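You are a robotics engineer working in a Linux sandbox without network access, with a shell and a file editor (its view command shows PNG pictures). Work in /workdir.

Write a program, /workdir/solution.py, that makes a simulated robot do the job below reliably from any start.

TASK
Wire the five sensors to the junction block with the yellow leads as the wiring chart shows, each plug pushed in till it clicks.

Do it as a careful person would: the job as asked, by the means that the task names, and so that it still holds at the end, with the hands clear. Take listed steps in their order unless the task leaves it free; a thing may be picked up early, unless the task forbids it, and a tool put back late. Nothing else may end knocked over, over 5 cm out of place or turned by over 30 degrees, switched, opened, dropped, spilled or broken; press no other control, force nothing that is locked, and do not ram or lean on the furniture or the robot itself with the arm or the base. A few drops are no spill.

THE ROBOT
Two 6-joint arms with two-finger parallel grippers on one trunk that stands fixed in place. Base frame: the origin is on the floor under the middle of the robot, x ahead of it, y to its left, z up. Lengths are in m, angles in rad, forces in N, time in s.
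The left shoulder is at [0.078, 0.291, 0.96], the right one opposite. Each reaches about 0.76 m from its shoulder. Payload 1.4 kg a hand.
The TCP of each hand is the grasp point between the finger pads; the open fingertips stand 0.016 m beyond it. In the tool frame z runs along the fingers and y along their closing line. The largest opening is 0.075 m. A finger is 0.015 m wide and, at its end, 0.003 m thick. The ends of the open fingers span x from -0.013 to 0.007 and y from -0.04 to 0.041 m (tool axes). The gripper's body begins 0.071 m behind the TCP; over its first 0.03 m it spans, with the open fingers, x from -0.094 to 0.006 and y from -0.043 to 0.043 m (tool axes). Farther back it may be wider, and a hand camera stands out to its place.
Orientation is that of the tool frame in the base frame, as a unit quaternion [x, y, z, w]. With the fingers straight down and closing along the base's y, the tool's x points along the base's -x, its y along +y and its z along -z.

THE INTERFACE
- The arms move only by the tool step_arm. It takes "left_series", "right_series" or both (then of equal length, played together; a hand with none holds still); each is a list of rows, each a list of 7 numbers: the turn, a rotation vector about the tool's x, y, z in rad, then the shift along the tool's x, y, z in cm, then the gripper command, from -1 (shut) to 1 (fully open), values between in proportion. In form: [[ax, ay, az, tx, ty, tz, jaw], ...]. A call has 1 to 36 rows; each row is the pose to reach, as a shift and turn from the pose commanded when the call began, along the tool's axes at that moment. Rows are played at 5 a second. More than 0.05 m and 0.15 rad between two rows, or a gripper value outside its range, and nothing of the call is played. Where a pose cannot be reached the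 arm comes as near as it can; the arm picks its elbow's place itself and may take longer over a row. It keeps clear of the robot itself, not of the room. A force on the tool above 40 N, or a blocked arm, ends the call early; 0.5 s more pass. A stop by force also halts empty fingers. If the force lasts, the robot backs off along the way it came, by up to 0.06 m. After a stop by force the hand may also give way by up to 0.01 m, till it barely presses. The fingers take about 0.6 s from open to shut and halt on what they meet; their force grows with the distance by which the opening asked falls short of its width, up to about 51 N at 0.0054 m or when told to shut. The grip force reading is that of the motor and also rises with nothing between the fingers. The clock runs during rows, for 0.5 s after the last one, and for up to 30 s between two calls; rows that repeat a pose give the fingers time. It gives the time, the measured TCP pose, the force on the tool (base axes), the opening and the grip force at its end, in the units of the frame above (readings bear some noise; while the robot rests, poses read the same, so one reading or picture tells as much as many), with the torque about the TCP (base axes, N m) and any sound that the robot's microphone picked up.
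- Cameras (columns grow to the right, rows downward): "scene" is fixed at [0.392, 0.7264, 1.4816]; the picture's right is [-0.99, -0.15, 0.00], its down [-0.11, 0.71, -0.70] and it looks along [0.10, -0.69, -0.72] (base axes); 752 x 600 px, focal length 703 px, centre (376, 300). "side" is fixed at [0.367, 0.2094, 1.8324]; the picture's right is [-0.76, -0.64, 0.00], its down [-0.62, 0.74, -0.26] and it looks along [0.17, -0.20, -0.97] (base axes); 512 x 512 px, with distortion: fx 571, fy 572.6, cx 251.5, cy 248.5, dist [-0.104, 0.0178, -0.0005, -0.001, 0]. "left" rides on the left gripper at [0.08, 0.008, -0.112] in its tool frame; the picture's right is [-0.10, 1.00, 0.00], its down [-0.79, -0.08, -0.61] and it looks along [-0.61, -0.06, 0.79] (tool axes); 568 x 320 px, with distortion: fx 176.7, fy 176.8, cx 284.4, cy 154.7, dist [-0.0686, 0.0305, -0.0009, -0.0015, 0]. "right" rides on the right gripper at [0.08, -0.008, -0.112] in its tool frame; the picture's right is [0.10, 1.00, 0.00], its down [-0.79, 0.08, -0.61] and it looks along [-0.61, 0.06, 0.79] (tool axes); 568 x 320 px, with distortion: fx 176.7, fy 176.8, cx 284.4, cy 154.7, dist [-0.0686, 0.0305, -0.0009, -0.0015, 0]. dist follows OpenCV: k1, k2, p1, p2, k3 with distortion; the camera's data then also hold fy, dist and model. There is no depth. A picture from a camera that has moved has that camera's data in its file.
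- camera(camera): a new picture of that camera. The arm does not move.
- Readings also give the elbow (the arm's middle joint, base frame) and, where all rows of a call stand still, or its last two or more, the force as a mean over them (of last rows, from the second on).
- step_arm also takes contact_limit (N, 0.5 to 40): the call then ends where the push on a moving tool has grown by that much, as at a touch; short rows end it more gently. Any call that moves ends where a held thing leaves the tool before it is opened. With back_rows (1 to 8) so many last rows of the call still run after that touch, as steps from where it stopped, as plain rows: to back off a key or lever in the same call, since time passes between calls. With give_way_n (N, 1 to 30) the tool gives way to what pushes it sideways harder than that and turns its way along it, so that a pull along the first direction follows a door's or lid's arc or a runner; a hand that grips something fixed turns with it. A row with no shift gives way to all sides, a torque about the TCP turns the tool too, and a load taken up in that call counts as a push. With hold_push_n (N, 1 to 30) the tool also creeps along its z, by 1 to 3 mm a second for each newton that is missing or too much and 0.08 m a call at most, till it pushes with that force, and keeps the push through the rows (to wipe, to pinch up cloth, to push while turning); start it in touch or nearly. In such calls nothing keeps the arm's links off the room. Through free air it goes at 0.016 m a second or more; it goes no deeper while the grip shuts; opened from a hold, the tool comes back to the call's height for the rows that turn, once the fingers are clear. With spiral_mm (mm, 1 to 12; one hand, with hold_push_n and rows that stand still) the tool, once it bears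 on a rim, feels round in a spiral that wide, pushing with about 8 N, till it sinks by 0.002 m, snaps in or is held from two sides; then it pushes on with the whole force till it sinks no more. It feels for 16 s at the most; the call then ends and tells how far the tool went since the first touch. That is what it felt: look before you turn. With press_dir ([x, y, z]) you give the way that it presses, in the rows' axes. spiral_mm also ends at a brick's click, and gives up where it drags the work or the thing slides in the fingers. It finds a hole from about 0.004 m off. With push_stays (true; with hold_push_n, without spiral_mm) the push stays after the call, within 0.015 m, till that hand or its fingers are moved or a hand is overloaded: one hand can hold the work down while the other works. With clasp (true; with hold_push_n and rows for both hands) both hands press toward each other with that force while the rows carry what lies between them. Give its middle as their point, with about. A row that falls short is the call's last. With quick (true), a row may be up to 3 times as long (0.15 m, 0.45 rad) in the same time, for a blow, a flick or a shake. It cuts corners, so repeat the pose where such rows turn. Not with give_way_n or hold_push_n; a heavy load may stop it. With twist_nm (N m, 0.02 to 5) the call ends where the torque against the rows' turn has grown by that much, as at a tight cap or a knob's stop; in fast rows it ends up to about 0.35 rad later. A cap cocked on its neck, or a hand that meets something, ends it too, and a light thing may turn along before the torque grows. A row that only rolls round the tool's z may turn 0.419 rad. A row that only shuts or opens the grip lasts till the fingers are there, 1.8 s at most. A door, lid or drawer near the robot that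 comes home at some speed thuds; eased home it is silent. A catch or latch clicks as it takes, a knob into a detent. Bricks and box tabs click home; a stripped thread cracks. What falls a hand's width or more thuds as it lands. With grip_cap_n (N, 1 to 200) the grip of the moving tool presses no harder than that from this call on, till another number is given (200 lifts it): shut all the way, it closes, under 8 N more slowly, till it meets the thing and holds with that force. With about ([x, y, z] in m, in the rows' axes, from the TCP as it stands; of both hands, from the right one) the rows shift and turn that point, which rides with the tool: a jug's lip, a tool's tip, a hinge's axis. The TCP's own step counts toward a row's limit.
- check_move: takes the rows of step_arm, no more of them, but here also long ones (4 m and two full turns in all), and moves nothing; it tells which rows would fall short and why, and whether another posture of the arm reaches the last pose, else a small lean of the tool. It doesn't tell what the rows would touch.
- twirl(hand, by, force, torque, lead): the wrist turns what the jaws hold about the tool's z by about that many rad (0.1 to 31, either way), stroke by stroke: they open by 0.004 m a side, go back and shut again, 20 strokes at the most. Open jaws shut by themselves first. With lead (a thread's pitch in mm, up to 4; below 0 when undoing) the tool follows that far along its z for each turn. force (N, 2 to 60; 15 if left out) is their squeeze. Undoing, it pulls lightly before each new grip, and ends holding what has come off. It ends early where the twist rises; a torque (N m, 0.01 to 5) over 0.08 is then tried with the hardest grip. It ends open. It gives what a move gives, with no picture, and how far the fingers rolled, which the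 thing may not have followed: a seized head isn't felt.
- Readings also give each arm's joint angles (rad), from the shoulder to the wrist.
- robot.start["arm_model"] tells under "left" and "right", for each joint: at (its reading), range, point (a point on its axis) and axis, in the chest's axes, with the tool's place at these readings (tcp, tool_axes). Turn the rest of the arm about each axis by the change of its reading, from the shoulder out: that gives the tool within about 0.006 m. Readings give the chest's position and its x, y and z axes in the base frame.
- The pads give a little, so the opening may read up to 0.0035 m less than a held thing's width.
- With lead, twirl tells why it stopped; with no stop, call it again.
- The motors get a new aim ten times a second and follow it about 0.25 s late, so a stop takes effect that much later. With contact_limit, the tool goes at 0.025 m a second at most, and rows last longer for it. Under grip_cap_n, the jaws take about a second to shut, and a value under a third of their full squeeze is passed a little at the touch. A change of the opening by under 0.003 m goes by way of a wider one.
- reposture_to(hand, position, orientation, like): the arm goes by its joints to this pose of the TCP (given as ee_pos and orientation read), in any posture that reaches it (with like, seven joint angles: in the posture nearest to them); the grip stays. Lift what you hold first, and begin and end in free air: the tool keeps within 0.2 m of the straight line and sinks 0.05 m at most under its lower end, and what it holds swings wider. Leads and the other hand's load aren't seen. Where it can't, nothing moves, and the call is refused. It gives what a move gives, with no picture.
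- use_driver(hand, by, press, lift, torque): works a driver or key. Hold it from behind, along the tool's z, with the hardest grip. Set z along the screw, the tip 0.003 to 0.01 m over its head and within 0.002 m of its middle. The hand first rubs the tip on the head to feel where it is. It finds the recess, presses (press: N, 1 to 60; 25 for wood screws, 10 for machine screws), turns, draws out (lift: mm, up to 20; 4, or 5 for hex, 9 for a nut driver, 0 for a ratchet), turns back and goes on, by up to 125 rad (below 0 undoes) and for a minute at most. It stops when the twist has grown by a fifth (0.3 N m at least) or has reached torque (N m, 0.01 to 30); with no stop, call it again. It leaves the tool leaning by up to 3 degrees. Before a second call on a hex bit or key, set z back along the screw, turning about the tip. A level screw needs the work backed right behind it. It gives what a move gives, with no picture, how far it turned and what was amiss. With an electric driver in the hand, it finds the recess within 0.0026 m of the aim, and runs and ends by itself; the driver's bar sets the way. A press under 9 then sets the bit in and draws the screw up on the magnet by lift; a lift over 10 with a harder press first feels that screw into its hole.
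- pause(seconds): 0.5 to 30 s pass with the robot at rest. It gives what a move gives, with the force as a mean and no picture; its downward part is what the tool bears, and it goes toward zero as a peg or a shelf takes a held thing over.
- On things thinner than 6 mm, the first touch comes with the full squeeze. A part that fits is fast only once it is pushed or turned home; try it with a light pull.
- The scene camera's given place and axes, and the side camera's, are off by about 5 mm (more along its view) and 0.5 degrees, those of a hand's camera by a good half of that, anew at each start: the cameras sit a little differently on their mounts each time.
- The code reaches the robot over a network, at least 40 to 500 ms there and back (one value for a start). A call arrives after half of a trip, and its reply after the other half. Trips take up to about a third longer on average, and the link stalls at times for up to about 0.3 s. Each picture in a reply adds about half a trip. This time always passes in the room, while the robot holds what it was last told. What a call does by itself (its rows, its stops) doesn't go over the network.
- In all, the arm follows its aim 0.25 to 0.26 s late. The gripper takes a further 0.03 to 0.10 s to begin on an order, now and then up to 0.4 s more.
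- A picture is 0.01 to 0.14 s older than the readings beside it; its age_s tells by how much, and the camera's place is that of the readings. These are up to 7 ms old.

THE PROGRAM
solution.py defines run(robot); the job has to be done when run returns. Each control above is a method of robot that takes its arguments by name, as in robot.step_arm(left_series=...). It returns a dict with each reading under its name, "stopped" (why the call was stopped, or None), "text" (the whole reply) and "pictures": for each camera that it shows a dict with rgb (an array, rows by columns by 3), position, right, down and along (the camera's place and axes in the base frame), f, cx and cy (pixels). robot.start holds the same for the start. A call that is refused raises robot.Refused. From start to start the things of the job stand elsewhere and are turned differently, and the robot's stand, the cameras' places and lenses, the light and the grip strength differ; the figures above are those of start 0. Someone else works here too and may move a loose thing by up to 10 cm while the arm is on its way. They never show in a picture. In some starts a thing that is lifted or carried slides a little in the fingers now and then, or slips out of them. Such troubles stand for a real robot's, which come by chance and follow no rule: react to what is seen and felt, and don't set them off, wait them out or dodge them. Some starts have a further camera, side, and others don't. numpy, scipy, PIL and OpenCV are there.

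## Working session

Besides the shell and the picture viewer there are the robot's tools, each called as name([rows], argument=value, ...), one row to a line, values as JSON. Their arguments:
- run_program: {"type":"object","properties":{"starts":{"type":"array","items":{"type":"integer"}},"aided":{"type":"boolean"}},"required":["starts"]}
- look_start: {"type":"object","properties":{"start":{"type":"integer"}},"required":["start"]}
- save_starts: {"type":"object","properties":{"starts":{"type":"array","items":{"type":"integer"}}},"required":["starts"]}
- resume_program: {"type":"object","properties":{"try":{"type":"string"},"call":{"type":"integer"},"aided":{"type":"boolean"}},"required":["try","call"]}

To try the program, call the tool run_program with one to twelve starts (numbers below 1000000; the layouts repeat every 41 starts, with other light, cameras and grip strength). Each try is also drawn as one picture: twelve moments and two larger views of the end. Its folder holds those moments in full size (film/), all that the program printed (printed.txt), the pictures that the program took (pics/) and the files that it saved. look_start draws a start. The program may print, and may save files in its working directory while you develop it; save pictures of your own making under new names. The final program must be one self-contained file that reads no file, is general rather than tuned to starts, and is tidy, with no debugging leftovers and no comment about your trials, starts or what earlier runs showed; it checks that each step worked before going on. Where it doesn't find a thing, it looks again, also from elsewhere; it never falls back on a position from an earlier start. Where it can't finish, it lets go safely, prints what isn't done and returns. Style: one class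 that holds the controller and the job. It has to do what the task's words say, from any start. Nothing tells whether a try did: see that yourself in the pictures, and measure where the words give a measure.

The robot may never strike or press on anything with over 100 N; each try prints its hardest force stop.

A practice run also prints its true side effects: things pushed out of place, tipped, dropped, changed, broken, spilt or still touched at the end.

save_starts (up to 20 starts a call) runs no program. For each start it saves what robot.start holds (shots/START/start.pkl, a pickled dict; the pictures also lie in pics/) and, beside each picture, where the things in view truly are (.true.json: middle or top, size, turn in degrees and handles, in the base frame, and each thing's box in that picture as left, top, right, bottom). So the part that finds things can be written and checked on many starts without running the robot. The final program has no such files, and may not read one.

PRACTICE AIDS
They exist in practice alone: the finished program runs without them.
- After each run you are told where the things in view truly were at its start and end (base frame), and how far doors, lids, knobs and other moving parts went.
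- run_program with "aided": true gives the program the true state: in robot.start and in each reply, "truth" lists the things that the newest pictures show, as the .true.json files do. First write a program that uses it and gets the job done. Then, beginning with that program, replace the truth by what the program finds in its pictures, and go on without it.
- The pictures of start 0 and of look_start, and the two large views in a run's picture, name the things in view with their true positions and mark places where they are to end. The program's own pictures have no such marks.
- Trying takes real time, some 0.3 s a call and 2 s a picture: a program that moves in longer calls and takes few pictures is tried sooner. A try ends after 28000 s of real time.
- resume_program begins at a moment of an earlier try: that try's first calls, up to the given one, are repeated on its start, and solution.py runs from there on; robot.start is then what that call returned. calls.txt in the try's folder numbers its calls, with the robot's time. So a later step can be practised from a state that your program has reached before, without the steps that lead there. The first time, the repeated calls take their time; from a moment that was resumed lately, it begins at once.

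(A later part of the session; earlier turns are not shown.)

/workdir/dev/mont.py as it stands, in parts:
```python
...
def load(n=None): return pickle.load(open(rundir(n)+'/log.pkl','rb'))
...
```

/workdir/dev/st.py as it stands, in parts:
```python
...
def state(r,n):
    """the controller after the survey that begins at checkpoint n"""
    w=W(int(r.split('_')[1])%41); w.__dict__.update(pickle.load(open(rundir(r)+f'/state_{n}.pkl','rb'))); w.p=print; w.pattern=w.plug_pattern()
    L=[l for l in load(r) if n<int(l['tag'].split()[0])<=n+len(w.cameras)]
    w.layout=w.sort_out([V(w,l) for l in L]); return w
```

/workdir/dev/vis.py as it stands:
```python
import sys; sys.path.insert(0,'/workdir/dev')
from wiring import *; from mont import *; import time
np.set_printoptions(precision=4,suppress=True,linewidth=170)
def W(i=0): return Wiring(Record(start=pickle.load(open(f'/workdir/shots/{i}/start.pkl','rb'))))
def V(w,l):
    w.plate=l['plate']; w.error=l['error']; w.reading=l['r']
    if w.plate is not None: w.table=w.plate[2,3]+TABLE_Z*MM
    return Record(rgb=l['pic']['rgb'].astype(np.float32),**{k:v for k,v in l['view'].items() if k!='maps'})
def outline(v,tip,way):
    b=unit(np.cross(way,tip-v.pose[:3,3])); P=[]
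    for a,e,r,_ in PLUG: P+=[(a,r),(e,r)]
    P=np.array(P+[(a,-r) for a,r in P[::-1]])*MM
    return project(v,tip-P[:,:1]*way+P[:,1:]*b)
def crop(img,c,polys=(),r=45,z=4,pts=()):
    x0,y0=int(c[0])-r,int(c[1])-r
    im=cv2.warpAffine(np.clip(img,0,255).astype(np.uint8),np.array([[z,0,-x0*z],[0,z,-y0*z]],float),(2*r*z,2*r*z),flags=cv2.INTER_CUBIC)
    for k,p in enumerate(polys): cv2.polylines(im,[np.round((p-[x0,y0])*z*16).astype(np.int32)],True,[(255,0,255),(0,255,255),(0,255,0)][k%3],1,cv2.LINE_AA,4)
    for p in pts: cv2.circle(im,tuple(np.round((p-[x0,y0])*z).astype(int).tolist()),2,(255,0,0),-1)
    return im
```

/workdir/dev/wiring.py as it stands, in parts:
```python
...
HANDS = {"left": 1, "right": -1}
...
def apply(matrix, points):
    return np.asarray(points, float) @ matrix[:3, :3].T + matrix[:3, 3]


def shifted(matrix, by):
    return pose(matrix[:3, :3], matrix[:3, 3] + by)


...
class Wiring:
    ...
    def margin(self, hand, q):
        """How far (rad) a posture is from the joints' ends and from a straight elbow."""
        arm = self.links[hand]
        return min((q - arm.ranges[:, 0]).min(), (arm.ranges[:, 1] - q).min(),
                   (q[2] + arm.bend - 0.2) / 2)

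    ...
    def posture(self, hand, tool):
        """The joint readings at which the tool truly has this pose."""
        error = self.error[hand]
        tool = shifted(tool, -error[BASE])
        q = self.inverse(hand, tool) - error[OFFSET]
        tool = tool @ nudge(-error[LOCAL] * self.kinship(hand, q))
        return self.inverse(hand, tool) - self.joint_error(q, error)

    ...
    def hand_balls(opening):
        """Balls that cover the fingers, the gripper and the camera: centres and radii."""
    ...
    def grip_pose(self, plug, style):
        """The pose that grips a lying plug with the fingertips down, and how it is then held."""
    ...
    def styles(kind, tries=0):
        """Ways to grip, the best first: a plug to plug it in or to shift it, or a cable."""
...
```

View /workdir/runs/027_start6/film.png

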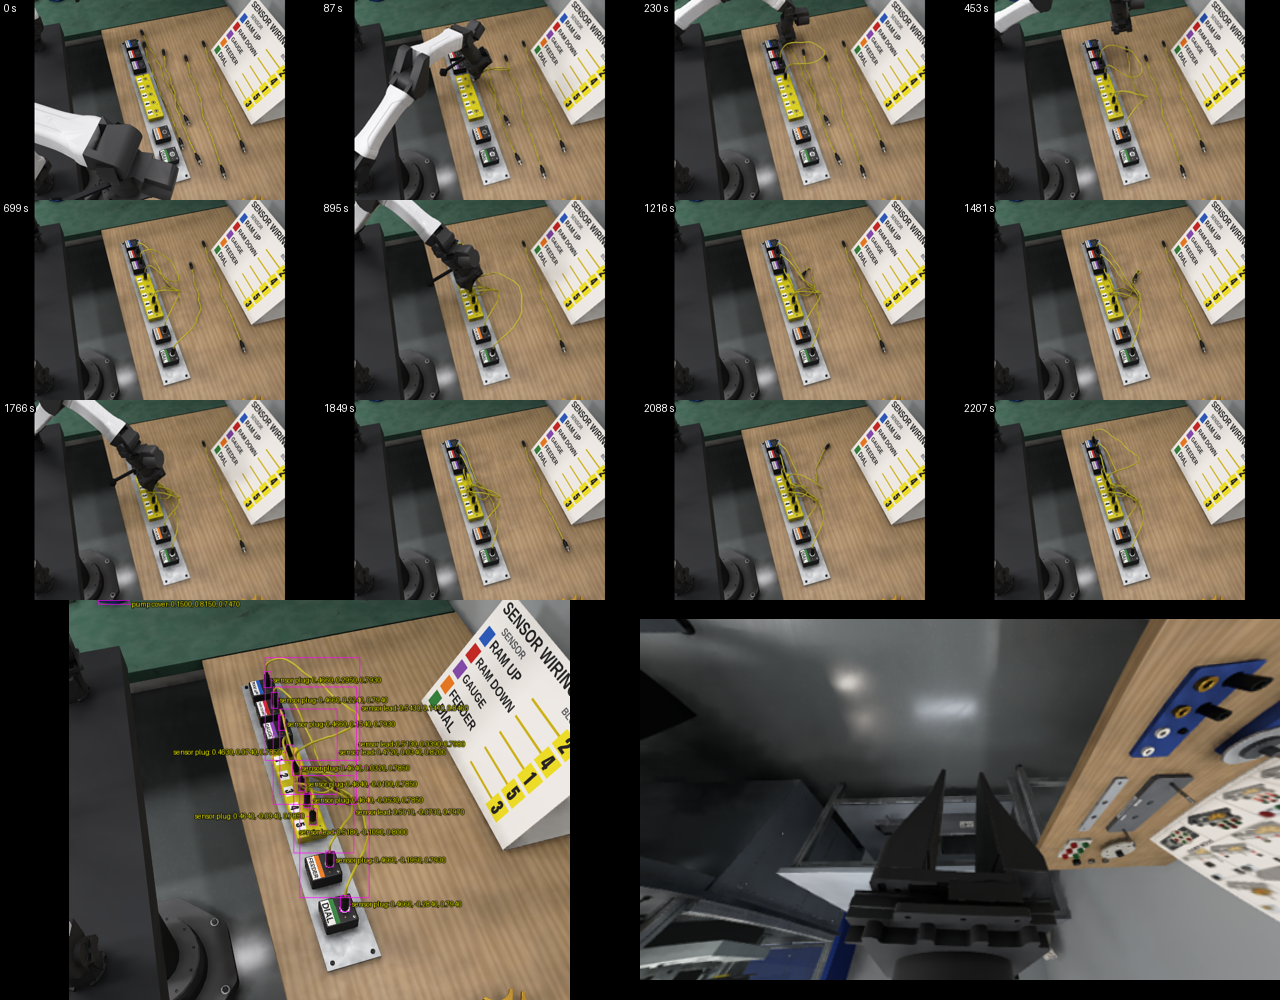

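```bash
cd /workdir && cut -c1-230 runs/027_start6/out.txt | grep -v -E "press|pick fit|lifted|touch|over |again|flat |CHECKP|look (left|right) False" | awk -F'[][ ]' '$2>=1026' | head -90
```

```text
[1026 1750s] pivot 4.4 [16.9 10.7  4.1  2.8  2.3 -1.  -1.7] 5.1
[1031 1756s] walled est [12.8  0.2 40.5] 22 0.16 tilt 2 err [ 0.1 -0.3  2.9] tilt 14 at [33.  4. 28.]
[1046 1771s]    >> step_arm heard: snap
[1052 1784s] survey 2 sure  1s
[1052 1784s] SHIFT [ 0.26   -0.3001 -0.0255] right (yaw=(-0.5), tilt=-0.8, lean=(0.26), back=0.028, radius=0.0065, toe=0.0048000000000000004, cost=(1.9091383079063047)) [ 0.11   -0.24   -0.0255] [ 0.2585 -0.966   0.    ]
[1059 1802s] survey 2 sure  1s
[1059 1802s] SHIFT [ 0.2641 -0.3009 -0.0255] right (yaw=(2.641592653589793), tilt=0.4, lean=(-0.38), back=0.017, radius=0.0065, toe=-0.0024000000000000002, cost=(1.6891383079063047)) [ 0.085  -0.24   -0.0255] [0.0003 1.     0.    
[1070 1824s] landed [-12.4  -0.6  -2.7] [2.3 2.7 0.3] [-8.7 -6.8 20.9]
[1071 1824s]    >> step_arm stopped in row 1 (right hand): the force on the tool passed its limit at 40 N (the readings are from after the stop); the commanded pose is now the measured one
[1072 1826s] gentle 0.0297 [-10.7  -1.6   6.1] [3.1 1.8 0.6]
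[1078 1836s] slid 0.007 [ 6.5  0.2 10.6] [ 0.8 -2.1  0.3]
[1079 1838s] shut 0.007 0.6 [ 6.5  0.3 10.2] [ 0.8 -2.1  0.3]
[1095 1876s] survey 6 sure  2s
[1095 1876s] SHIFT [ 0.2731 -0.2999 -0.0255] right (yaw=(-0.5), tilt=-0.8, lean=(0.38), back=0.036, radius=0.0065, toe=0.0048000000000000004, cost=(2.0891383079063046)) [ 0.11   -0.24   -0.0255] [ 0.2585 -0.966   0.    ]
[1104 1896s] landed [-1.8 -0.9  1. ] [ 0.1  0.3 -0.2] [-0.3 -0.4  3.7]
[1105 1899s] gentle 0.0137 [ 1.  -0.  -1.8] [ 0.  -0.9  0.3]
[1110 1905s]    >> step_arm stopped in row 8 (right hand): the arm was blocked; the commanded pose is now the measured one
[1112 1910s] slid 0.0123 [-0.3 -0.  -0.9] [ 0.  -0.   0.1]
[1113 1910s]    >> step_arm stopped in row 3 (right hand): the held thing left the tool; the commanded pose is now the measured one
[1114 1912s] shut 0.0062 0.0 [2.4 0.5 4. ] [-0.  -0.7  0.2]
[1130 1950s] survey 6 sure  2s
[1130 1950s] SHIFT [ 0.2702 -0.3069 -0.0255] right (yaw=(-0.25), tilt=-0.8, lean=(0.38), back=0.028, radius=0.0065, toe=0.0048000000000000004, cost=(1.7411059388817844)) [ 0.11   -0.24   -0.0255] [ 0.2585 -0.966   0.    ]
[1136 1966s] landed [0.2 0.1 0.5] [-0.1 -0.4 -0. ] [ 1.2 -0.8  1.8]
[1137 1969s] gentle 0.0146 [ 1.3  0.4 -1.5] [-0.  -0.3 -0.2]
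[1143 1979s] slid 0.014 [-1.8  1.1 -2. ] [0.7 0.3 0.5]
[1144 1980s] shut 0.0123 32.7 [-0.4  1.6 -0.5] [0.8 0.  0.5]
[1145 1982s] tow [ 0.3269  0.2309 -0.0255] [-0.08    0.0935  0.388 ]
[1157 2011s] survey 2 sure  1s
[1157 2011s] PLUG 1 [ 0.1155 -0.2509 -0.0255] [ 0.2828 -0.9592  0.    ] ('right', (0.0), 0.35, (0.0))
[1164 2028s] landed [0.7 0.1 0.3] [ 0.2 -0.2 -0.2] [0.7 1.1 2.5]
[1165 2030s] gentle 0.0129 [ 0.7 -0.   0.3] [ 0.  -0.2 -0.2]
[1166 2031s] shut 0.0123 27.9 [ 0.7 -0.1  0.3] [ 0.  -0.2 -0.2]
[1168 2033s] seen est [32.5 -0.4 21.8] 71 0.34 tilt 91 err [-1.9  1.3  2.2] tilt 90 at [ 116. -259.   -2.]
[1168 2033s] draped 1.2464991e-13
[1168 2033s] pivot plan (spot=([0.4945, 0.0327, 0.7455]), azimuth=0, angle=0.38, cost=(0.7166286103499883))
[1178 2052s] pivot 3.2 [18.6  6.1  1.7 -2.3 -2.6] 5.3
[1183 2057s] walled est [ 8.1 -0.6 42.8] 15 0.14 tilt 6 err [1.8 0.2 2.1] tilt 3 at [38. 42. 33.]
[1200 2074s]    >> step_arm heard: snap
[1206 2088s] survey 2 sure margin 22 0s
[1206 2088s] SHIFT [ 0.2462  0.2434 -0.0255] left (yaw=(3.141592653589793), tilt=-0.55, lean=(0.38), back=0.028, radius=0.0065, toe=0.0033000000000000004, cost=(1.1200000000000003)) [ 0.11    0.32   -0.0255] [0.2591 0.9658 0.    ]
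[1216 2106s] landed [-2.4  2.3 -2. ] [0.2 0.4 0.2] [-7.4  0.2  6.5]
[1217 2108s] gentle 0.0137 [ 1.5  1.6 -1.4] [-0.  -0.5  0. ]
[1223 2118s] slid 0.014 [ 0.2 -1.   0.3] [ 0.1 -0.3 -0.1]
[1224 2120s] shut 0.0132 32.0 [ 1.2 -0.8  2. ] [-0.  -0.5 -0.1]
[1233 2136s] survey 2 sure margin 23 0s
[1233 2136s] PLUG 5 [ 0.1071  0.3213 -0.0255] [0.0301 0.9995 0.    ] ('left', (0.0), 0.35, (0.0))
[1242 2153s] landed [ 0.4  2.  -1.3] [ 1.1 -0.  -0.1] [ 1.  -0.3  6. ]
[1243 2156s] gentle 0.0132 [-1.7  2.7 -0.1] [ 1.4  0.2 -0.2]
[1244 2157s] shut 0.0126 32.0 [-1.9  2.7 -0.2] [ 1.4  0.3 -0.1]
[1246 2159s] seen est [29.3 -0.1 20.7] 71 0.3 tilt 91 err [ 0.6 -0.9 -1. ] tilt 90 at [105. 329.  -7.]
[1246 2159s] draped 0.0
[1246 2159s] pivot plan (spot=([0.4921, 0.2957, 0.7495]), azimuth=0, angle=0.38, cost=(0.1503486414386307))
[1256 2177s] pivot 3.2 [14.3  6.1  1.  -1.3 -1.9] 4.2
[1261 2182s] walled est [12.8  0.2 40.7] 33 0.24 tilt 14 err [-0.   0.1 -0.1] tilt 15 at [ 31. 305.  25.]
[1273 2194s]    >> step_arm heard: snap
[1279 2207s] END [0, 1, 2, 3, 4, 5, 6, 7, 8, 9]
```

```bash
cd /workdir && cut -c1-200 runs/027_start6/out.txt | awk -F'[][ ]' '$2>=499 && $2<=600' ; cat dev/pv.py; cat dev/sv.py
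```

```text
[499 836s] shut 0.0132 31.9 [0.7 1.4 1.2] [1.1 0.  0.1]
[500 837s] lifted est [30.5  0.  19.9] 76 0 tilt 90 err [-0.  -0.5  1.8] tilt 89 at [113. 135.  -3.]
[501 837s] seen est [31.4  0.2 20.2] 76 0.32 tilt 90 err [-0.9 -0.6  1. ] tilt 89 at [113. 135.  -3.]
[501 837s] draped 0.06676918
[501 837s] pivot plan (spot=([ 0.4945, -0.0093,  0.7455]), azimuth=0, angle=0.38, cost=(0.46746868147980475))
[511 856s] pivot 3.2 [16.2  6.2  2.  -2.3 -2. ] 3.6
[513 857s] flat est [11.1  0.2 43.2] 22 0 tilt 0 err [-2.8  3.6  2.5] tilt 13 at [30.  4. -4.]
[516 860s] walled est [ 9.7  0.9 40.4] 21 0.19 tilt 1 err [ 0.6 -0.5  4.3] tilt 13 at [41.  0. 28.]
[520 864s] over est [ 9.7  0.9 40.4] 21 0.19 tilt 0 err [-0. -1.  4.] tilt 13 at [ 2.  0. 27.]
[520 864s] again est [15.1  0.9 39.6] 31 0.19 tilt 10 err [-1.9 -0.9  3.1] tilt 13 at [ 2.  0. 27.]
[531 875s] touch est [15.1  0.9 39.6] 31 0.19 tilt 0 err [-3. -1.  3.] tilt 4 at [ 4. -1. 22.]
[532 876s] press 4 [-0.5  0.2 -0.6] [-0.1  0.6  7.4]
[533 878s] press 9 [-1.7  0.5 -1.6] [ 0.   0.3 11.2]
[534 879s] press 15 [-1.5  2.1 -2.8] [-0.1 -0.1 15. ]
[535 880s] press 16 [-0.7  2.3 -2.7] [-2.7  0.3 16.8]
[536 882s] press 16 [-2.3  1.8 -3. ] [-0.1 -1.7 18.3]
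[537 884s] press 17 [-1.8  3.  -3.2] [-4.1  3.1 19.4]
[538 886s] press 17 [-5.3  4.  -8.3] [ 0.2 -2.5 15.4]
[539 887s] press 20 [ -7.3   2.8 -10.1] [-1.8  2.2 20.4]
[540 887s] failed est [15.1  0.9 39.6] 31 0.19 tilt 0 err [-8.1 -2.8  0.6] tilt 4 at [ 0.  0. 16.]
[541 890s] press 1 [-3.6  1.1 -6.1] [-2.7  3.2  2. ]
[547 895s] over est [15.1  0.9 39.6] 31 0.19 tilt 0 err [-2.2 -0.9  3.3] tilt 5 at [ 0.  1. 27.]
[547 895s] again est [15.3  0.8 39.5] 31 0.23 tilt 1 err [-2.3 -0.8  3.4] tilt 5 at [ 0.  1. 27.]
[560 907s] touch est [15.1  0.9 39.6] 31 0.19 tilt 0 err [-2.1 -0.6  2.8] tilt 5 at [ 1.  0. 22.]
[561 908s] press 4 [-3.   1.3 -1.8] [-1.   2.6  2.4]
[562 910s] press 9 [-3.2  1.6 -3.4] [ 1.5 -0.9  7. ]
[563 911s] press 15 [-4.7  2.5 -6.7] [ 0.5 -0.7 12. ]
[564 912s] press 16 [-4.1  3.4 -8. ] [-2.8  2.  15.4]
[565 914s] press 16 [-5.7  2.3 -8.6] [ 0.6 -1.2 15.8]
[566 916s] press 17 [-4.6  3.6 -8.9] [-2.8  2.  17. ]
[567 918s] press 17 [-4.6  4.2 -9.6] [ 0.6 -1.3 16. ]
[568 919s] press 20 [ -6.3   3.  -10.5] [-2.5  2.2 20.4]
[569 919s] failed est [15.1  0.9 39.6] 31 0.19 tilt 0 err [-7.1 -2.8  0.7] tilt 4 at [ 0.  0. 15.]
[570 922s] press 1 [-1.7  2.  -5.5] [ 0.5 -0.4  1.3]
[575 926s] over est [15.1  0.9 39.6] 31 0.19 tilt 0 err [-2.2 -0.3  3.1] tilt 5 at [ 8.  0. 31.]
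[575 926s] again est [15.3  0.8 39.5] 31 0.25 tilt 0 err [-2.3 -0.3  3.1] tilt 5 at [ 8.  0. 31.]
[589 939s] touch est [15.1  0.9 39.6] 31 0.19 tilt 1 err [-1.5 -1.7  2.8] tilt 5 at [ 6.  0. 22.]
[590 940s] press 4 [3.  2.5 0.6] [-2.1  0.9  4.8]
[591 942s] press 9 [2.8 2.6 0. ] [ 0.6 -2.5  9.2]
[592 943s] press 15 [ 1.5  3.4 -2.2] [ 1.  -0.7 15.8]
[593 945s] press 16 [ 1.5  3.3 -2.3] [-3.6  1.9 16.2]
[594 946s] press 16 [-0.6  2.7 -2.5] [ 0.7 -0.7 15.7]
[595 948s] press 17 [ 1.1  3.4 -2.3] [-2.5  1.3 16.4]
[596 950s] press 17 [ 1.1  4.5 -3. ] [-0.5 -0.4 17.3]
[597 951s] press 20 [-0.4  3.  -3.7] [-1.7  1.9 20.6]
[598 951s] failed est [15.1  0.9 39.6] 31 0.19 tilt 0 err [-8.1 -1.9  1.2] tilt 4 at [ 7.  1. 22.]
[599 954s] press 1 [2.8 2.3 1. ] [-3.3  2.3  1.8]
import sys; sys.path.insert(0,'/workdir/dev')
from vis import *
# pv.py cols radius run:calls ...   (radius 0 = whole picture)
ims=[]; r0=int(sys.argv[2])
for r in sys.argv[3:]:
    r,_,sel=r.partition(':'); sel=eval(sel)
    for l in load(r):
        if int(l['tag'].split()[0]) in sel: ims.append(lab(crop(l['pic']['rgb'],(285,125),r=r0,z=max(1,135//r0)) if r0 else l['pic']['rgb'],r+' '+l['tag']))
mont(ims,int(sys.argv[1]))
import sys; sys.path.insert(0,'/workdir/dev')
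from vis import *
# montage of survey pictures, cropped to the work area
ims=[]
for r in sys.argv[3:]:
    r,_,sel=r.partition(':'); L=[l for l in load(r) if l['cam']==sys.argv[1] and l['plate'] is not None]; w=W(0)
    if sel: L=[L[i] for i in eval(sel)]
    for l in L:
        v=V(w,l); p=project(v,apply(w.plate,[(x,y,z) for x in(-0.08,0.27) for y in(-0.38,0.42) for z in(-0.03,0.05)])); a=np.maximum(p.min(0),0).astype(int); b=p.max(0).astype(int)
        ims.append(lab(l['pic']['rgb'][a[1]:b[1],a[0]:b[0]],r+' '+l['tag']))
mont(ims,int(sys.argv[2]),w=min(1900//int(sys.argv[2]),700))
```

```bash
cd /workdir && python dev/pv.py 4 65 '27_6:[513,516,520,531,540,547,560,569,598,621,640,659]'
```

```text
(no output)
```

View /workdir/tmp/m.png

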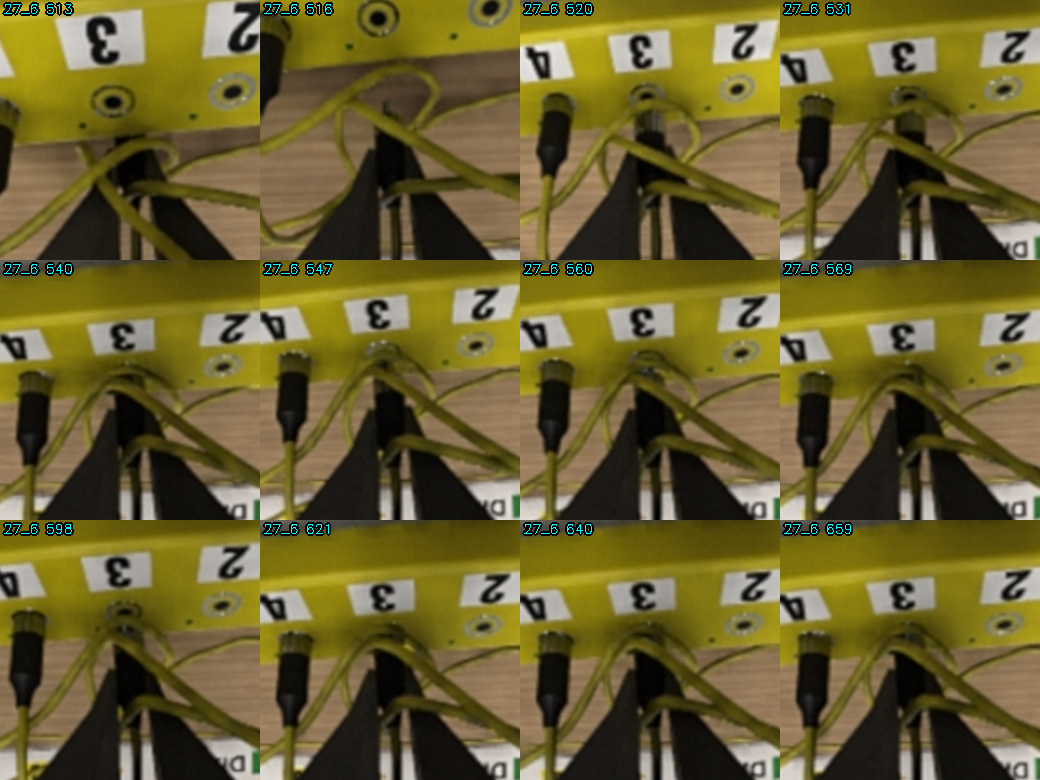

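```bash
cd /workdir && cut -c1-200 runs/027_start6/out.txt | awk -F'[][ ]' '$2>=1052 && $2<=1072'; sed -n '1060,1073p' runs/027_start6/calls.txt | cut -c1-200; wc -l runs/027_start6/calls.txt; cat dev/gd.py; for r in 02[3-7]; do :; done; grep -h -A3 -E "\] gentle 0.01(3[4-9]|[4-9])" runs/02[2-7]*/out.txt | grep -E "gentle 0|slid|shut" | awk '{printf "%s %s  ", $3,$4} /shut/{print ""}' | sort | uniq -c | sort -k3,3 | head -50; python dev/pv.py 3 0 '27_6:range(1053,1071)'
```

```text
[1052 1784s] survey 2 sure  1s
[1052 1784s] SHIFT [ 0.26   -0.3001 -0.0255] right (yaw=(-0.5), tilt=-0.8, lean=(0.26), back=0.028, radius=0.0065, toe=0.0048000000000000004, cost=(1.9091383079063047)) [ 0.11   -0.24   -0.0255] [ 0.2
[1054 1793s] look right False [0. 3.] [ 0. -0. -0.] [ 0. -0. -0.]
[1054 1793s] pick fit [ 0.2612 -0.2965 -0.0255] [-0.0762 -0.9971  0.    ] 0.6634
[1056 1795s] look right False [0. 0.] [ 0. -0. -0.] [ 0. -0. -0.]
[1056 1795s] pick fit [ 0.2669 -0.2965 -0.0255] [-0.006 -1.     0.   ] 0.505
[1057 1802s] CHECKPOINT None
[1059 1802s] survey 2 sure  1s
[1059 1802s] SHIFT [ 0.2641 -0.3009 -0.0255] right (yaw=(2.641592653589793), tilt=0.4, lean=(-0.38), back=0.017, radius=0.0065, toe=-0.0024000000000000002, cost=(1.6891383079063047)) [ 0.085  -0.24   
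[1061 1811s] look right False [0. 0.] [-0.  0. -0.] [ 0.  0. -0.]
[1061 1811s] pick fit [ 0.263  -0.3001 -0.0255] [-0.0598 -0.9982  0.    ] 0.7499
[1063 1813s] look right False [0. 0.] [-0.  0. -0.] [ 0.  0. -0.]
[1063 1813s] pick fit [ 0.2637 -0.2996 -0.0255] [-0.0494 -0.9988  0.    ] 0.6219
[1070 1824s] landed [-12.4  -0.6  -2.7] [2.3 2.7 0.3] [-8.7 -6.8 20.9]
[1071 1824s]    >> step_arm stopped in row 1 (right hand): the force on the tool passed its limit at 40 N (the readings are from after the stop); the commanded pose is now the measured one
[1072 1826s] gentle 0.0297 [-10.7  -1.6   6.1] [3.1 1.8 0.6]
1060 1811.2 s step_arm
1061 1811.3 s camera
1062 1813.2 s step_arm
1063 1813.3 s camera
1064 1814.8 s step_arm
1065 1816.2 s step_arm
1066 1817.7 s step_arm
1067 1819.1 s step_arm
1068 1820.5 s step_arm
1069 1822.1 s step_arm
1070 1823.7 s step_arm
1071 1824.6 s step_arm
1072 1825.5 s reposture_to
1073 1827.4 s step_arm
1279 runs/027_start6/calls.txt
import sys,re,glob,numpy as np
R=[]
for d in sorted(sum([glob.glob('/workdir/runs/%03d_start*'%int(a)) for a in sys.argv[1:]],[])):
    ops=[float(l.split()[3]) for l in open(d+'/out.txt') if ' shut ' in l]
    for l in open(d+'/out.txt'):
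        V=[np.array(x.split(),float) for x in re.findall(r'\[([-\d. ]+)\]',l)]
        if 'PLUG' in l: st=re.sub(r"[()' ]|eft|ight",'',l[l.find("('"):].strip()); ag=''
        if 'gentle again' in l: ag='again'
        if ' gentle 0' in l: g=float(l.split()[3])
        if ' shut ' in l: o=float(l.split()[3]); z=V[0][2]
        if 'lifted' in l: lift=V[0]
        if 'seen est' in l and 'err' in l:
            a=np.radians(float(l.split(']')[2].split()[0])); w=np.array([np.sin(a),0,np.cos(a)]); c=V[0]-22.5*w+V[1]
            R.append([o,f"{d[-10:].replace('start','')} {l.split()[0][1:]} o{o*1000:.1f} g{g*1000:.1f} z{c[2]-c[0]/np.tan(a):.0f} s{22.5+c[0]/np.sin(a):.0f} h{z:.0f} {st} {ag}"])
        if 'flat est' in l and R: R[-1][1]+=' F'+(l.split('tilt')[-1].split()[0] if 'err' in l else '?')
R.sort(); n=(len(R)+1)//2
for a,b in zip(R[:n],R[n:]+[[0,'']]): print(a[1].ljust(62),b[1])
      1 gentle 0.0134  slid 0.0132  shut 0.0123  
      1 gentle 0.0134  slid 0.0132  shut 0.0126  
      1 gentle 0.0134  slid 0.0137  shut 0.0126  
      2 gentle 0.0134  slid 0.0137  shut 0.0129  
      1 gentle 0.0135  shut 0.0125  
      1 gentle 0.0135  slid 0.0138  shut 0.0125  
      1 gentle 0.0135  slid 0.0138  shut 0.013  
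      3 gentle 0.0135  shut 0.0127  
      1 gentle 0.0136  shut 0.0126  
      1 gentle 0.0136  shut 0.0133  
      1 gentle 0.0137  shut 0.013  
      1 gentle 0.0137  slid 0.0078  shut 0.0078  
      1 gentle 0.0137  slid 0.0081  gentle 0.0137  slid 0.0137  shut 0.0132  
      1 gentle 0.0137  slid 0.0123  gentle 0.0146  slid 0.014  shut 0.0123  
      1 gentle 0.0137  slid 0.0137  shut 0.0132  
      1 gentle 0.0137  slid 0.014  shut 0.0132  
      2 gentle 0.0137  shut 0.0126  
      2 gentle 0.0137  slid 0.0137  shut 0.0129  
      1 gentle 0.0138  shut 0.0132  
      1 gentle 0.0138  slid 0.0112  shut 0.0107  
      1 gentle 0.0138  slid 0.0135  shut 0.013  
      1 gentle 0.0138  slid 0.0138  shut 0.0127  
      2 gentle 0.0139  shut 0.0129  
      1 gentle 0.014  shut 0.013  
      1 gentle 0.014  slid 0.0138  shut 0.0132  
      1 gentle 0.0144  shut 0.013  
      1 gentle 0.0146  shut 0.0124  
      1 gentle 0.0146  shut 0.0132  
      1 gentle 0.0154  shut 0.0137  
      1 gentle 0.0162  shut 0.0126  
      1 gentle 0.0165  slid 0.013  shut 0.0124  
      1 gentle 0.0166  shut 0.0145  
```

View /workdir/tmp/m.png

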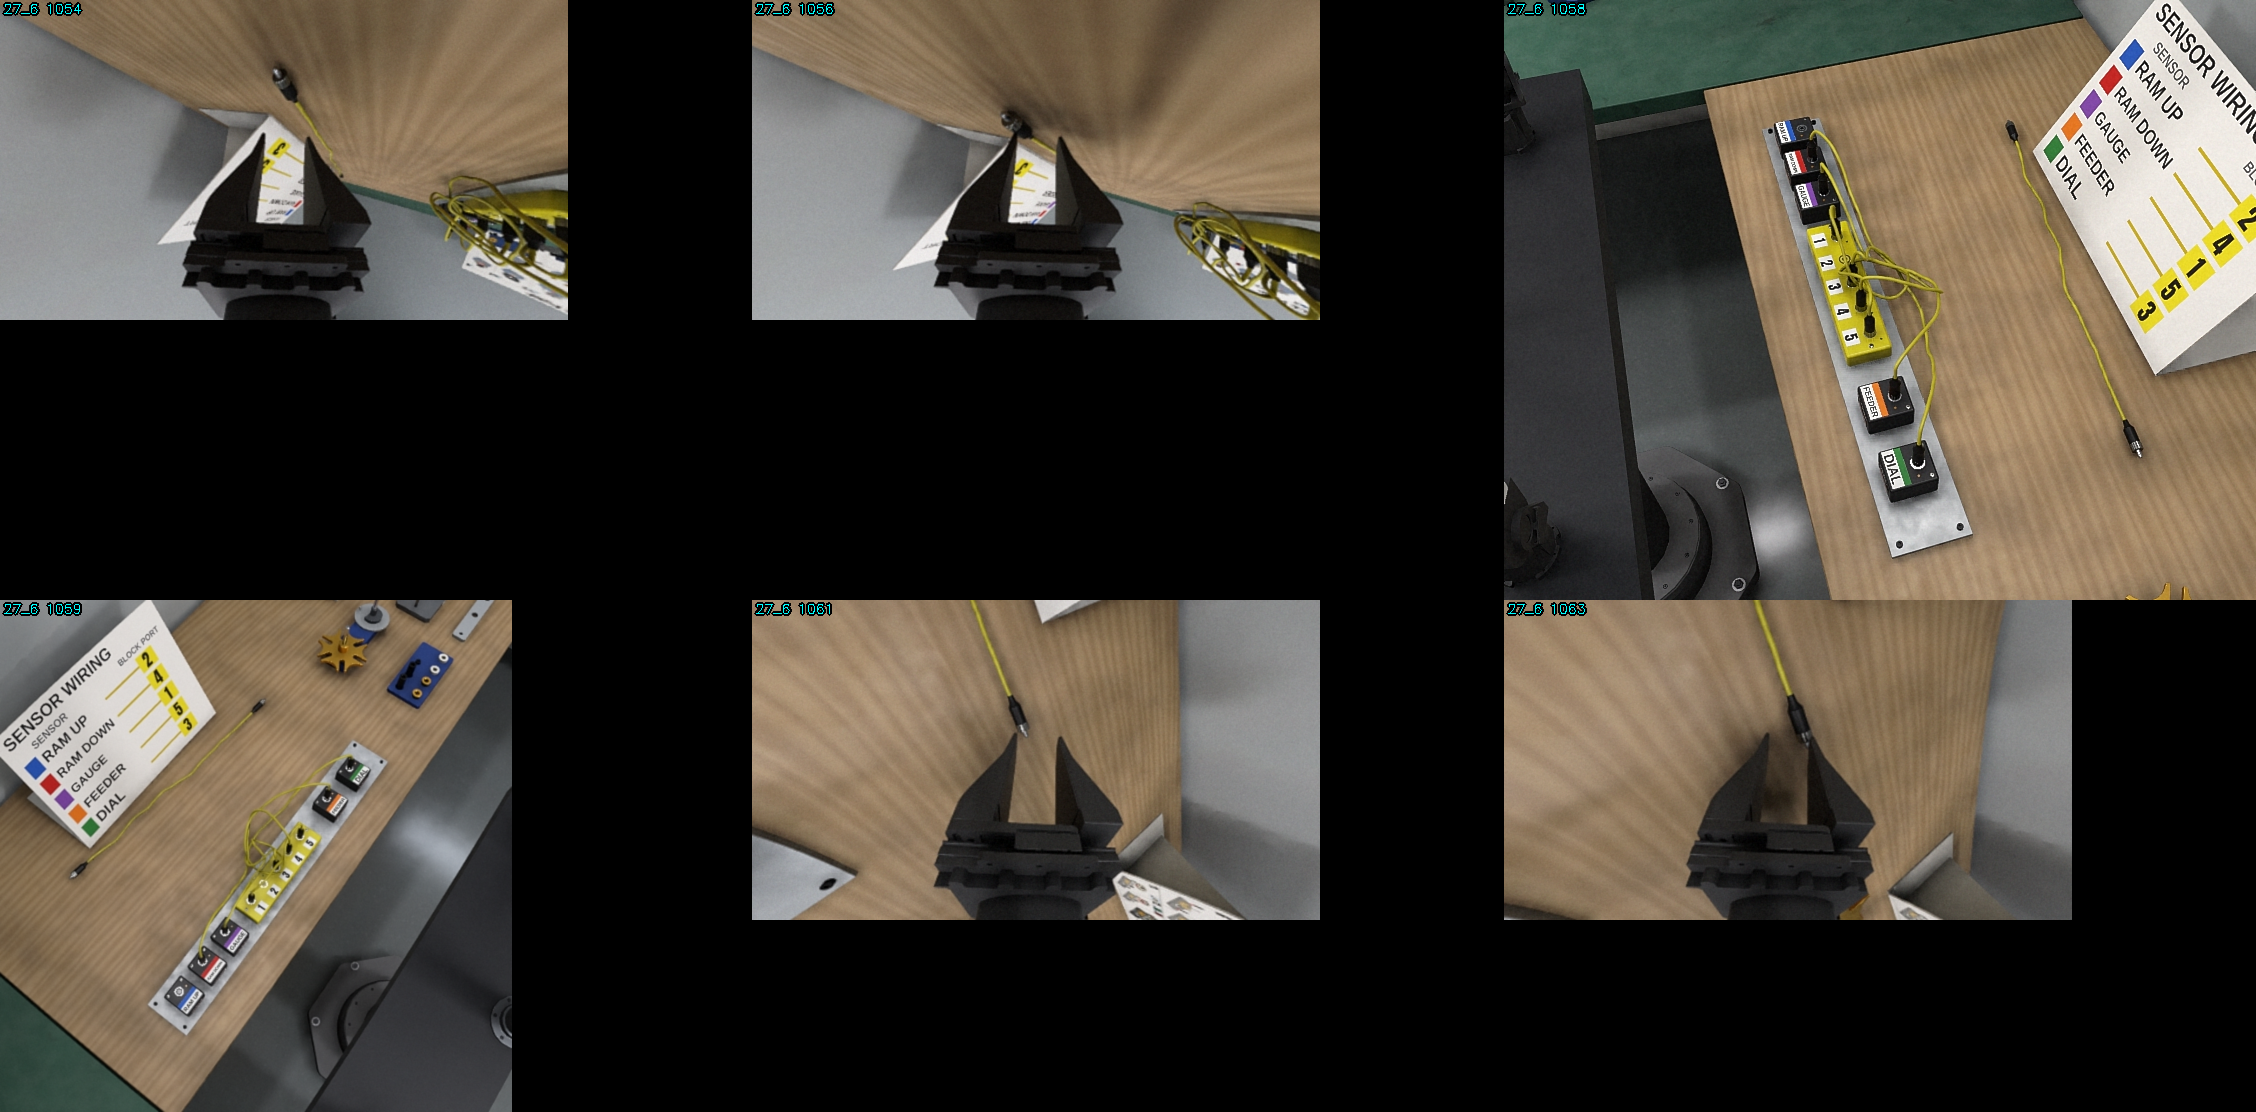

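```bash
cd /workdir && cat dev/st.py; cat > dev/t16.py <<'E'
import sys; sys.path.insert(0,'/workdir/dev')
from st import *
w=state('27_6',1057)
plug=Record(waist=apply(w.plate,[0.2637,-0.2996,-0.0255]),way=np.array([-0.0494,-0.9988,0]))
st=[s for s in w.styles('shift',1) if abs(s.yaw-2.6416)<.01 and s.tilt==0.4 and s.lean==-0.38][0]
g,h=w.grip_pose(plug,st); print(g, h)
q=w.posture('right',g); print(q, w.links['right'].ranges.T, w.margin('right',q), w.links['right'].bend)
c,r=w.hand_balls(0.034); z=apply(g,c)[:,2]-r-w.table; print(np.round(1000*z)); print(w.table, w.error['right'])
E
python dev/t16.py
```

```text
import sys; sys.path.insert(0,'/workdir/dev')
from vis import *
def state(r,n):
    """the controller after the survey that begins at checkpoint n"""
    w=W(int(r.split('_')[1])%41); w.__dict__.update(pickle.load(open(rundir(r)+f'/state_{n}.pkl','rb'))); w.p=print; w.pattern=w.plug_pattern()
    L=[l for l in load(r) if n<int(l['tag'].split()[0])<=n+len(w.cameras)]
    w.layout=w.sort_out([V(w,l) for l in L]); return w
[[ 0.3578  0.792   0.4947  0.7301]
 [ 0.8609 -0.4849  0.1537 -0.3198]
 [ 0.3616  0.3709 -0.8554  0.7544]
 [ 0.      0.      0.      1.    ]] namespace(pinch=array([-0.0024,  0.    ,  0.0123]), way=array([-0.9211,  0.    , -0.3894]), tip=array([-0.0181,  0.    ,  0.0057]))
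[-0.1444  1.4251 -0.9992  0.6122  0.2014  2.0143] [[-2.5831 -1.5359 -1.5359 -1.5359 -1.5359 -2.0595]
 [ 3.0194  2.0595  1.4835  1.5359  1.5359  2.0595]] 0.04516110754759772 1.3306812549477924
[ 72.  97. 123. 144. 139. 143. 135.  57.  70.  83.  18.  13.  27.  18.  36.  23.  45.  28.  54.  33.  64.  39.  34.  47.  60.   3.  -2.   9.   1.  16.   3.  23.   6.
  30.   9.  36.  11.]
0.736494737488695 [ 0.0139  0.0002 -0.0048 -0.0037 -0.     -0.0012  0.0282  0.0247 -0.0621  0.0032  0.0013  0.0066  0.0051 -0.0013 -0.0043  0.0032 -0.0134 -0.0014  0.0026 -0.      0.0001
 -0.0001 -0.0001  0.     -0.    ]
```

```bash
cd /workdir && cat >> dev/t16.py <<'E'
for l in load('27_6'):
    n=int(l['tag'].split()[0])
    if n in(1061,1063):
        up=0.06 if n==1061 else 0.025
        print(n,l['tool']['right'][:3,3]-g[:3,3]-up*UP, l['view']['q'], w.posture('right',shifted(g,up*UP)), l['r']['right_contact_force'], l['r']['right_joint angles'])
E
python dev/t16.py | tail -3; python - <<'E'
import pickle
s=pickle.load(open('/workdir/shots/6/start.pkl','rb')); print(s['arm_model']['right']['range'])
E
```

```text
 -0.0001 -0.0001  0.     -0.    ]
1061 [-0.0109 -0.0035 -0.002 ] [-0.1484  1.2176 -0.8121  0.6251  0.1842  2.0071] [-0.1444  1.3383 -1.0619  0.7617  0.2014  2.0143] [-1.3, -0.1, 1.4] [-0.148, 1.215, 0.0, 0.764, 0.621, 1.388, 2.007]
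1063 [-0.0161 -0.0009 -0.022 ] [-0.1488  1.3339 -0.8448  0.5923  0.1988  2.0161] [-0.1444  1.3778 -1.0027  0.663   0.2014  2.0143] [-7.8, 0.7, 3.6] [-0.148, 1.33, 0.0, 0.733, 0.588, 1.372, 2.016]
[[-2.58309, 3.01942], [-1.53589, 2.05949], [0.0, 0.0], [0.03491, 3.05433], [-1.53589, 1.53589], [0.03491, 3.10669], [-2.05949, 2.05949]]
```

```bash
cd /workdir && cat > dev/t17.py <<'E'
import sys; sys.path.insert(0,'/workdir/dev')
from vis import *
R=[]
for r in ['27_6','26_6','26_5']:
  for l in load(r):
    if l['cam'] in HANDS: R.append((l['view']['q'][2]+1.3307,r,l['tag'],l['cam'],np.round(l['view']['q'],3),l['r'][l['cam']+'_joint angles'][3],round(1000*(l['tool'][l['cam']][2,3]-0.7365))))
R.sort(key=lambda x:x[0])
for x in R[:16]: print(round(x[0],3),*x[1:])
R.sort(key=lambda x:-abs(x[4][5]))
for x in R[:8]: print(round(x[0],3),*x[1:])
E
python dev/t17.py
```

```text
0.17 26_5 369  right [ 0.549  1.391 -1.16   1.198 -0.264 -1.019] 0.408 46
0.219 26_6 55  right [ 0.763  1.244 -1.112  1.071 -0.34   0.77 ] 0.459 91
0.223 26_5 597  right [ 0.42   1.382 -1.107  1.103 -0.405 -1.4  ] 0.463 56
0.232 26_6 192  right [ 0.457  1.377 -1.099  1.219 -0.393 -1.289] 0.473 43
0.243 27_6 1134  right [-0.114  1.408 -1.088  0.546  0.586 -1.086] 0.492 46
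0.247 26_5 584  right [ 0.413  1.381 -1.084  1.09  -0.414 -1.402] 0.482 51
0.264 26_5 218  right [ 0.668  0.997 -1.067  1.524 -0.081  0.657] 0.496 203
0.264 27_6 501  left [-0.498  1.359 -1.066  1.155  0.281  1.176] 0.508 42
0.268 27_6 1014  left [-0.203  1.351 -1.063  1.156 -0.37  -1.08 ] 0.508 45
0.271 26_6 176  right [ 0.457  1.379 -1.06   1.194 -0.389 -1.296] 0.517 33
0.276 27_6 489  left [-0.499  1.354 -1.054  1.127  0.289  1.169] 0.513 43
0.277 26_6 458  right [ 0.385  0.985 -1.053  1.502 -0.055  0.433] 0.524 198
0.292 26_6 506  right [ 0.383  0.975 -1.039  1.495 -0.056  0.431] 0.545 199
0.299 26_5 367  right [ 0.54   1.235 -1.032  1.194 -0.247 -1.073] 0.545 94
0.304 26_5 390  right [ 0.525  1.243 -1.027  1.193 -0.25  -1.067] 0.548 88
0.304 27_6 415  left [-0.229  1.339 -1.026  0.763 -0.497  1.373] 0.555 45
0.64 27_6 437  left [-0.167  1.235 -0.691  0.507 -0.212 -2.017] 0.881 41
0.486 27_6 1063  right [-0.149  1.334 -0.845  0.592  0.199  2.016] 0.733 21
0.519 27_6 1061  right [-0.148  1.218 -0.812  0.625  0.184  2.007] 0.764 76
0.839 26_5 27  left [-0.51   1.099 -0.492  0.946 -0.359 -2.007] 1.079 43
0.813 26_5 35  left [-0.509  1.087 -0.518  0.974 -0.353 -2.003] 1.052 54
0.733 26_5 25  left [-0.508  1.046 -0.598  1.087 -0.347 -1.992] 0.967 93
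0.535 27_6 435  left [-0.156  1.194 -0.796  0.649 -0.222 -1.981] 0.782 87
1.134 26_5 82  left [ 0.285  0.935 -0.196  0.745  0.349  1.932] 1.377 48
```

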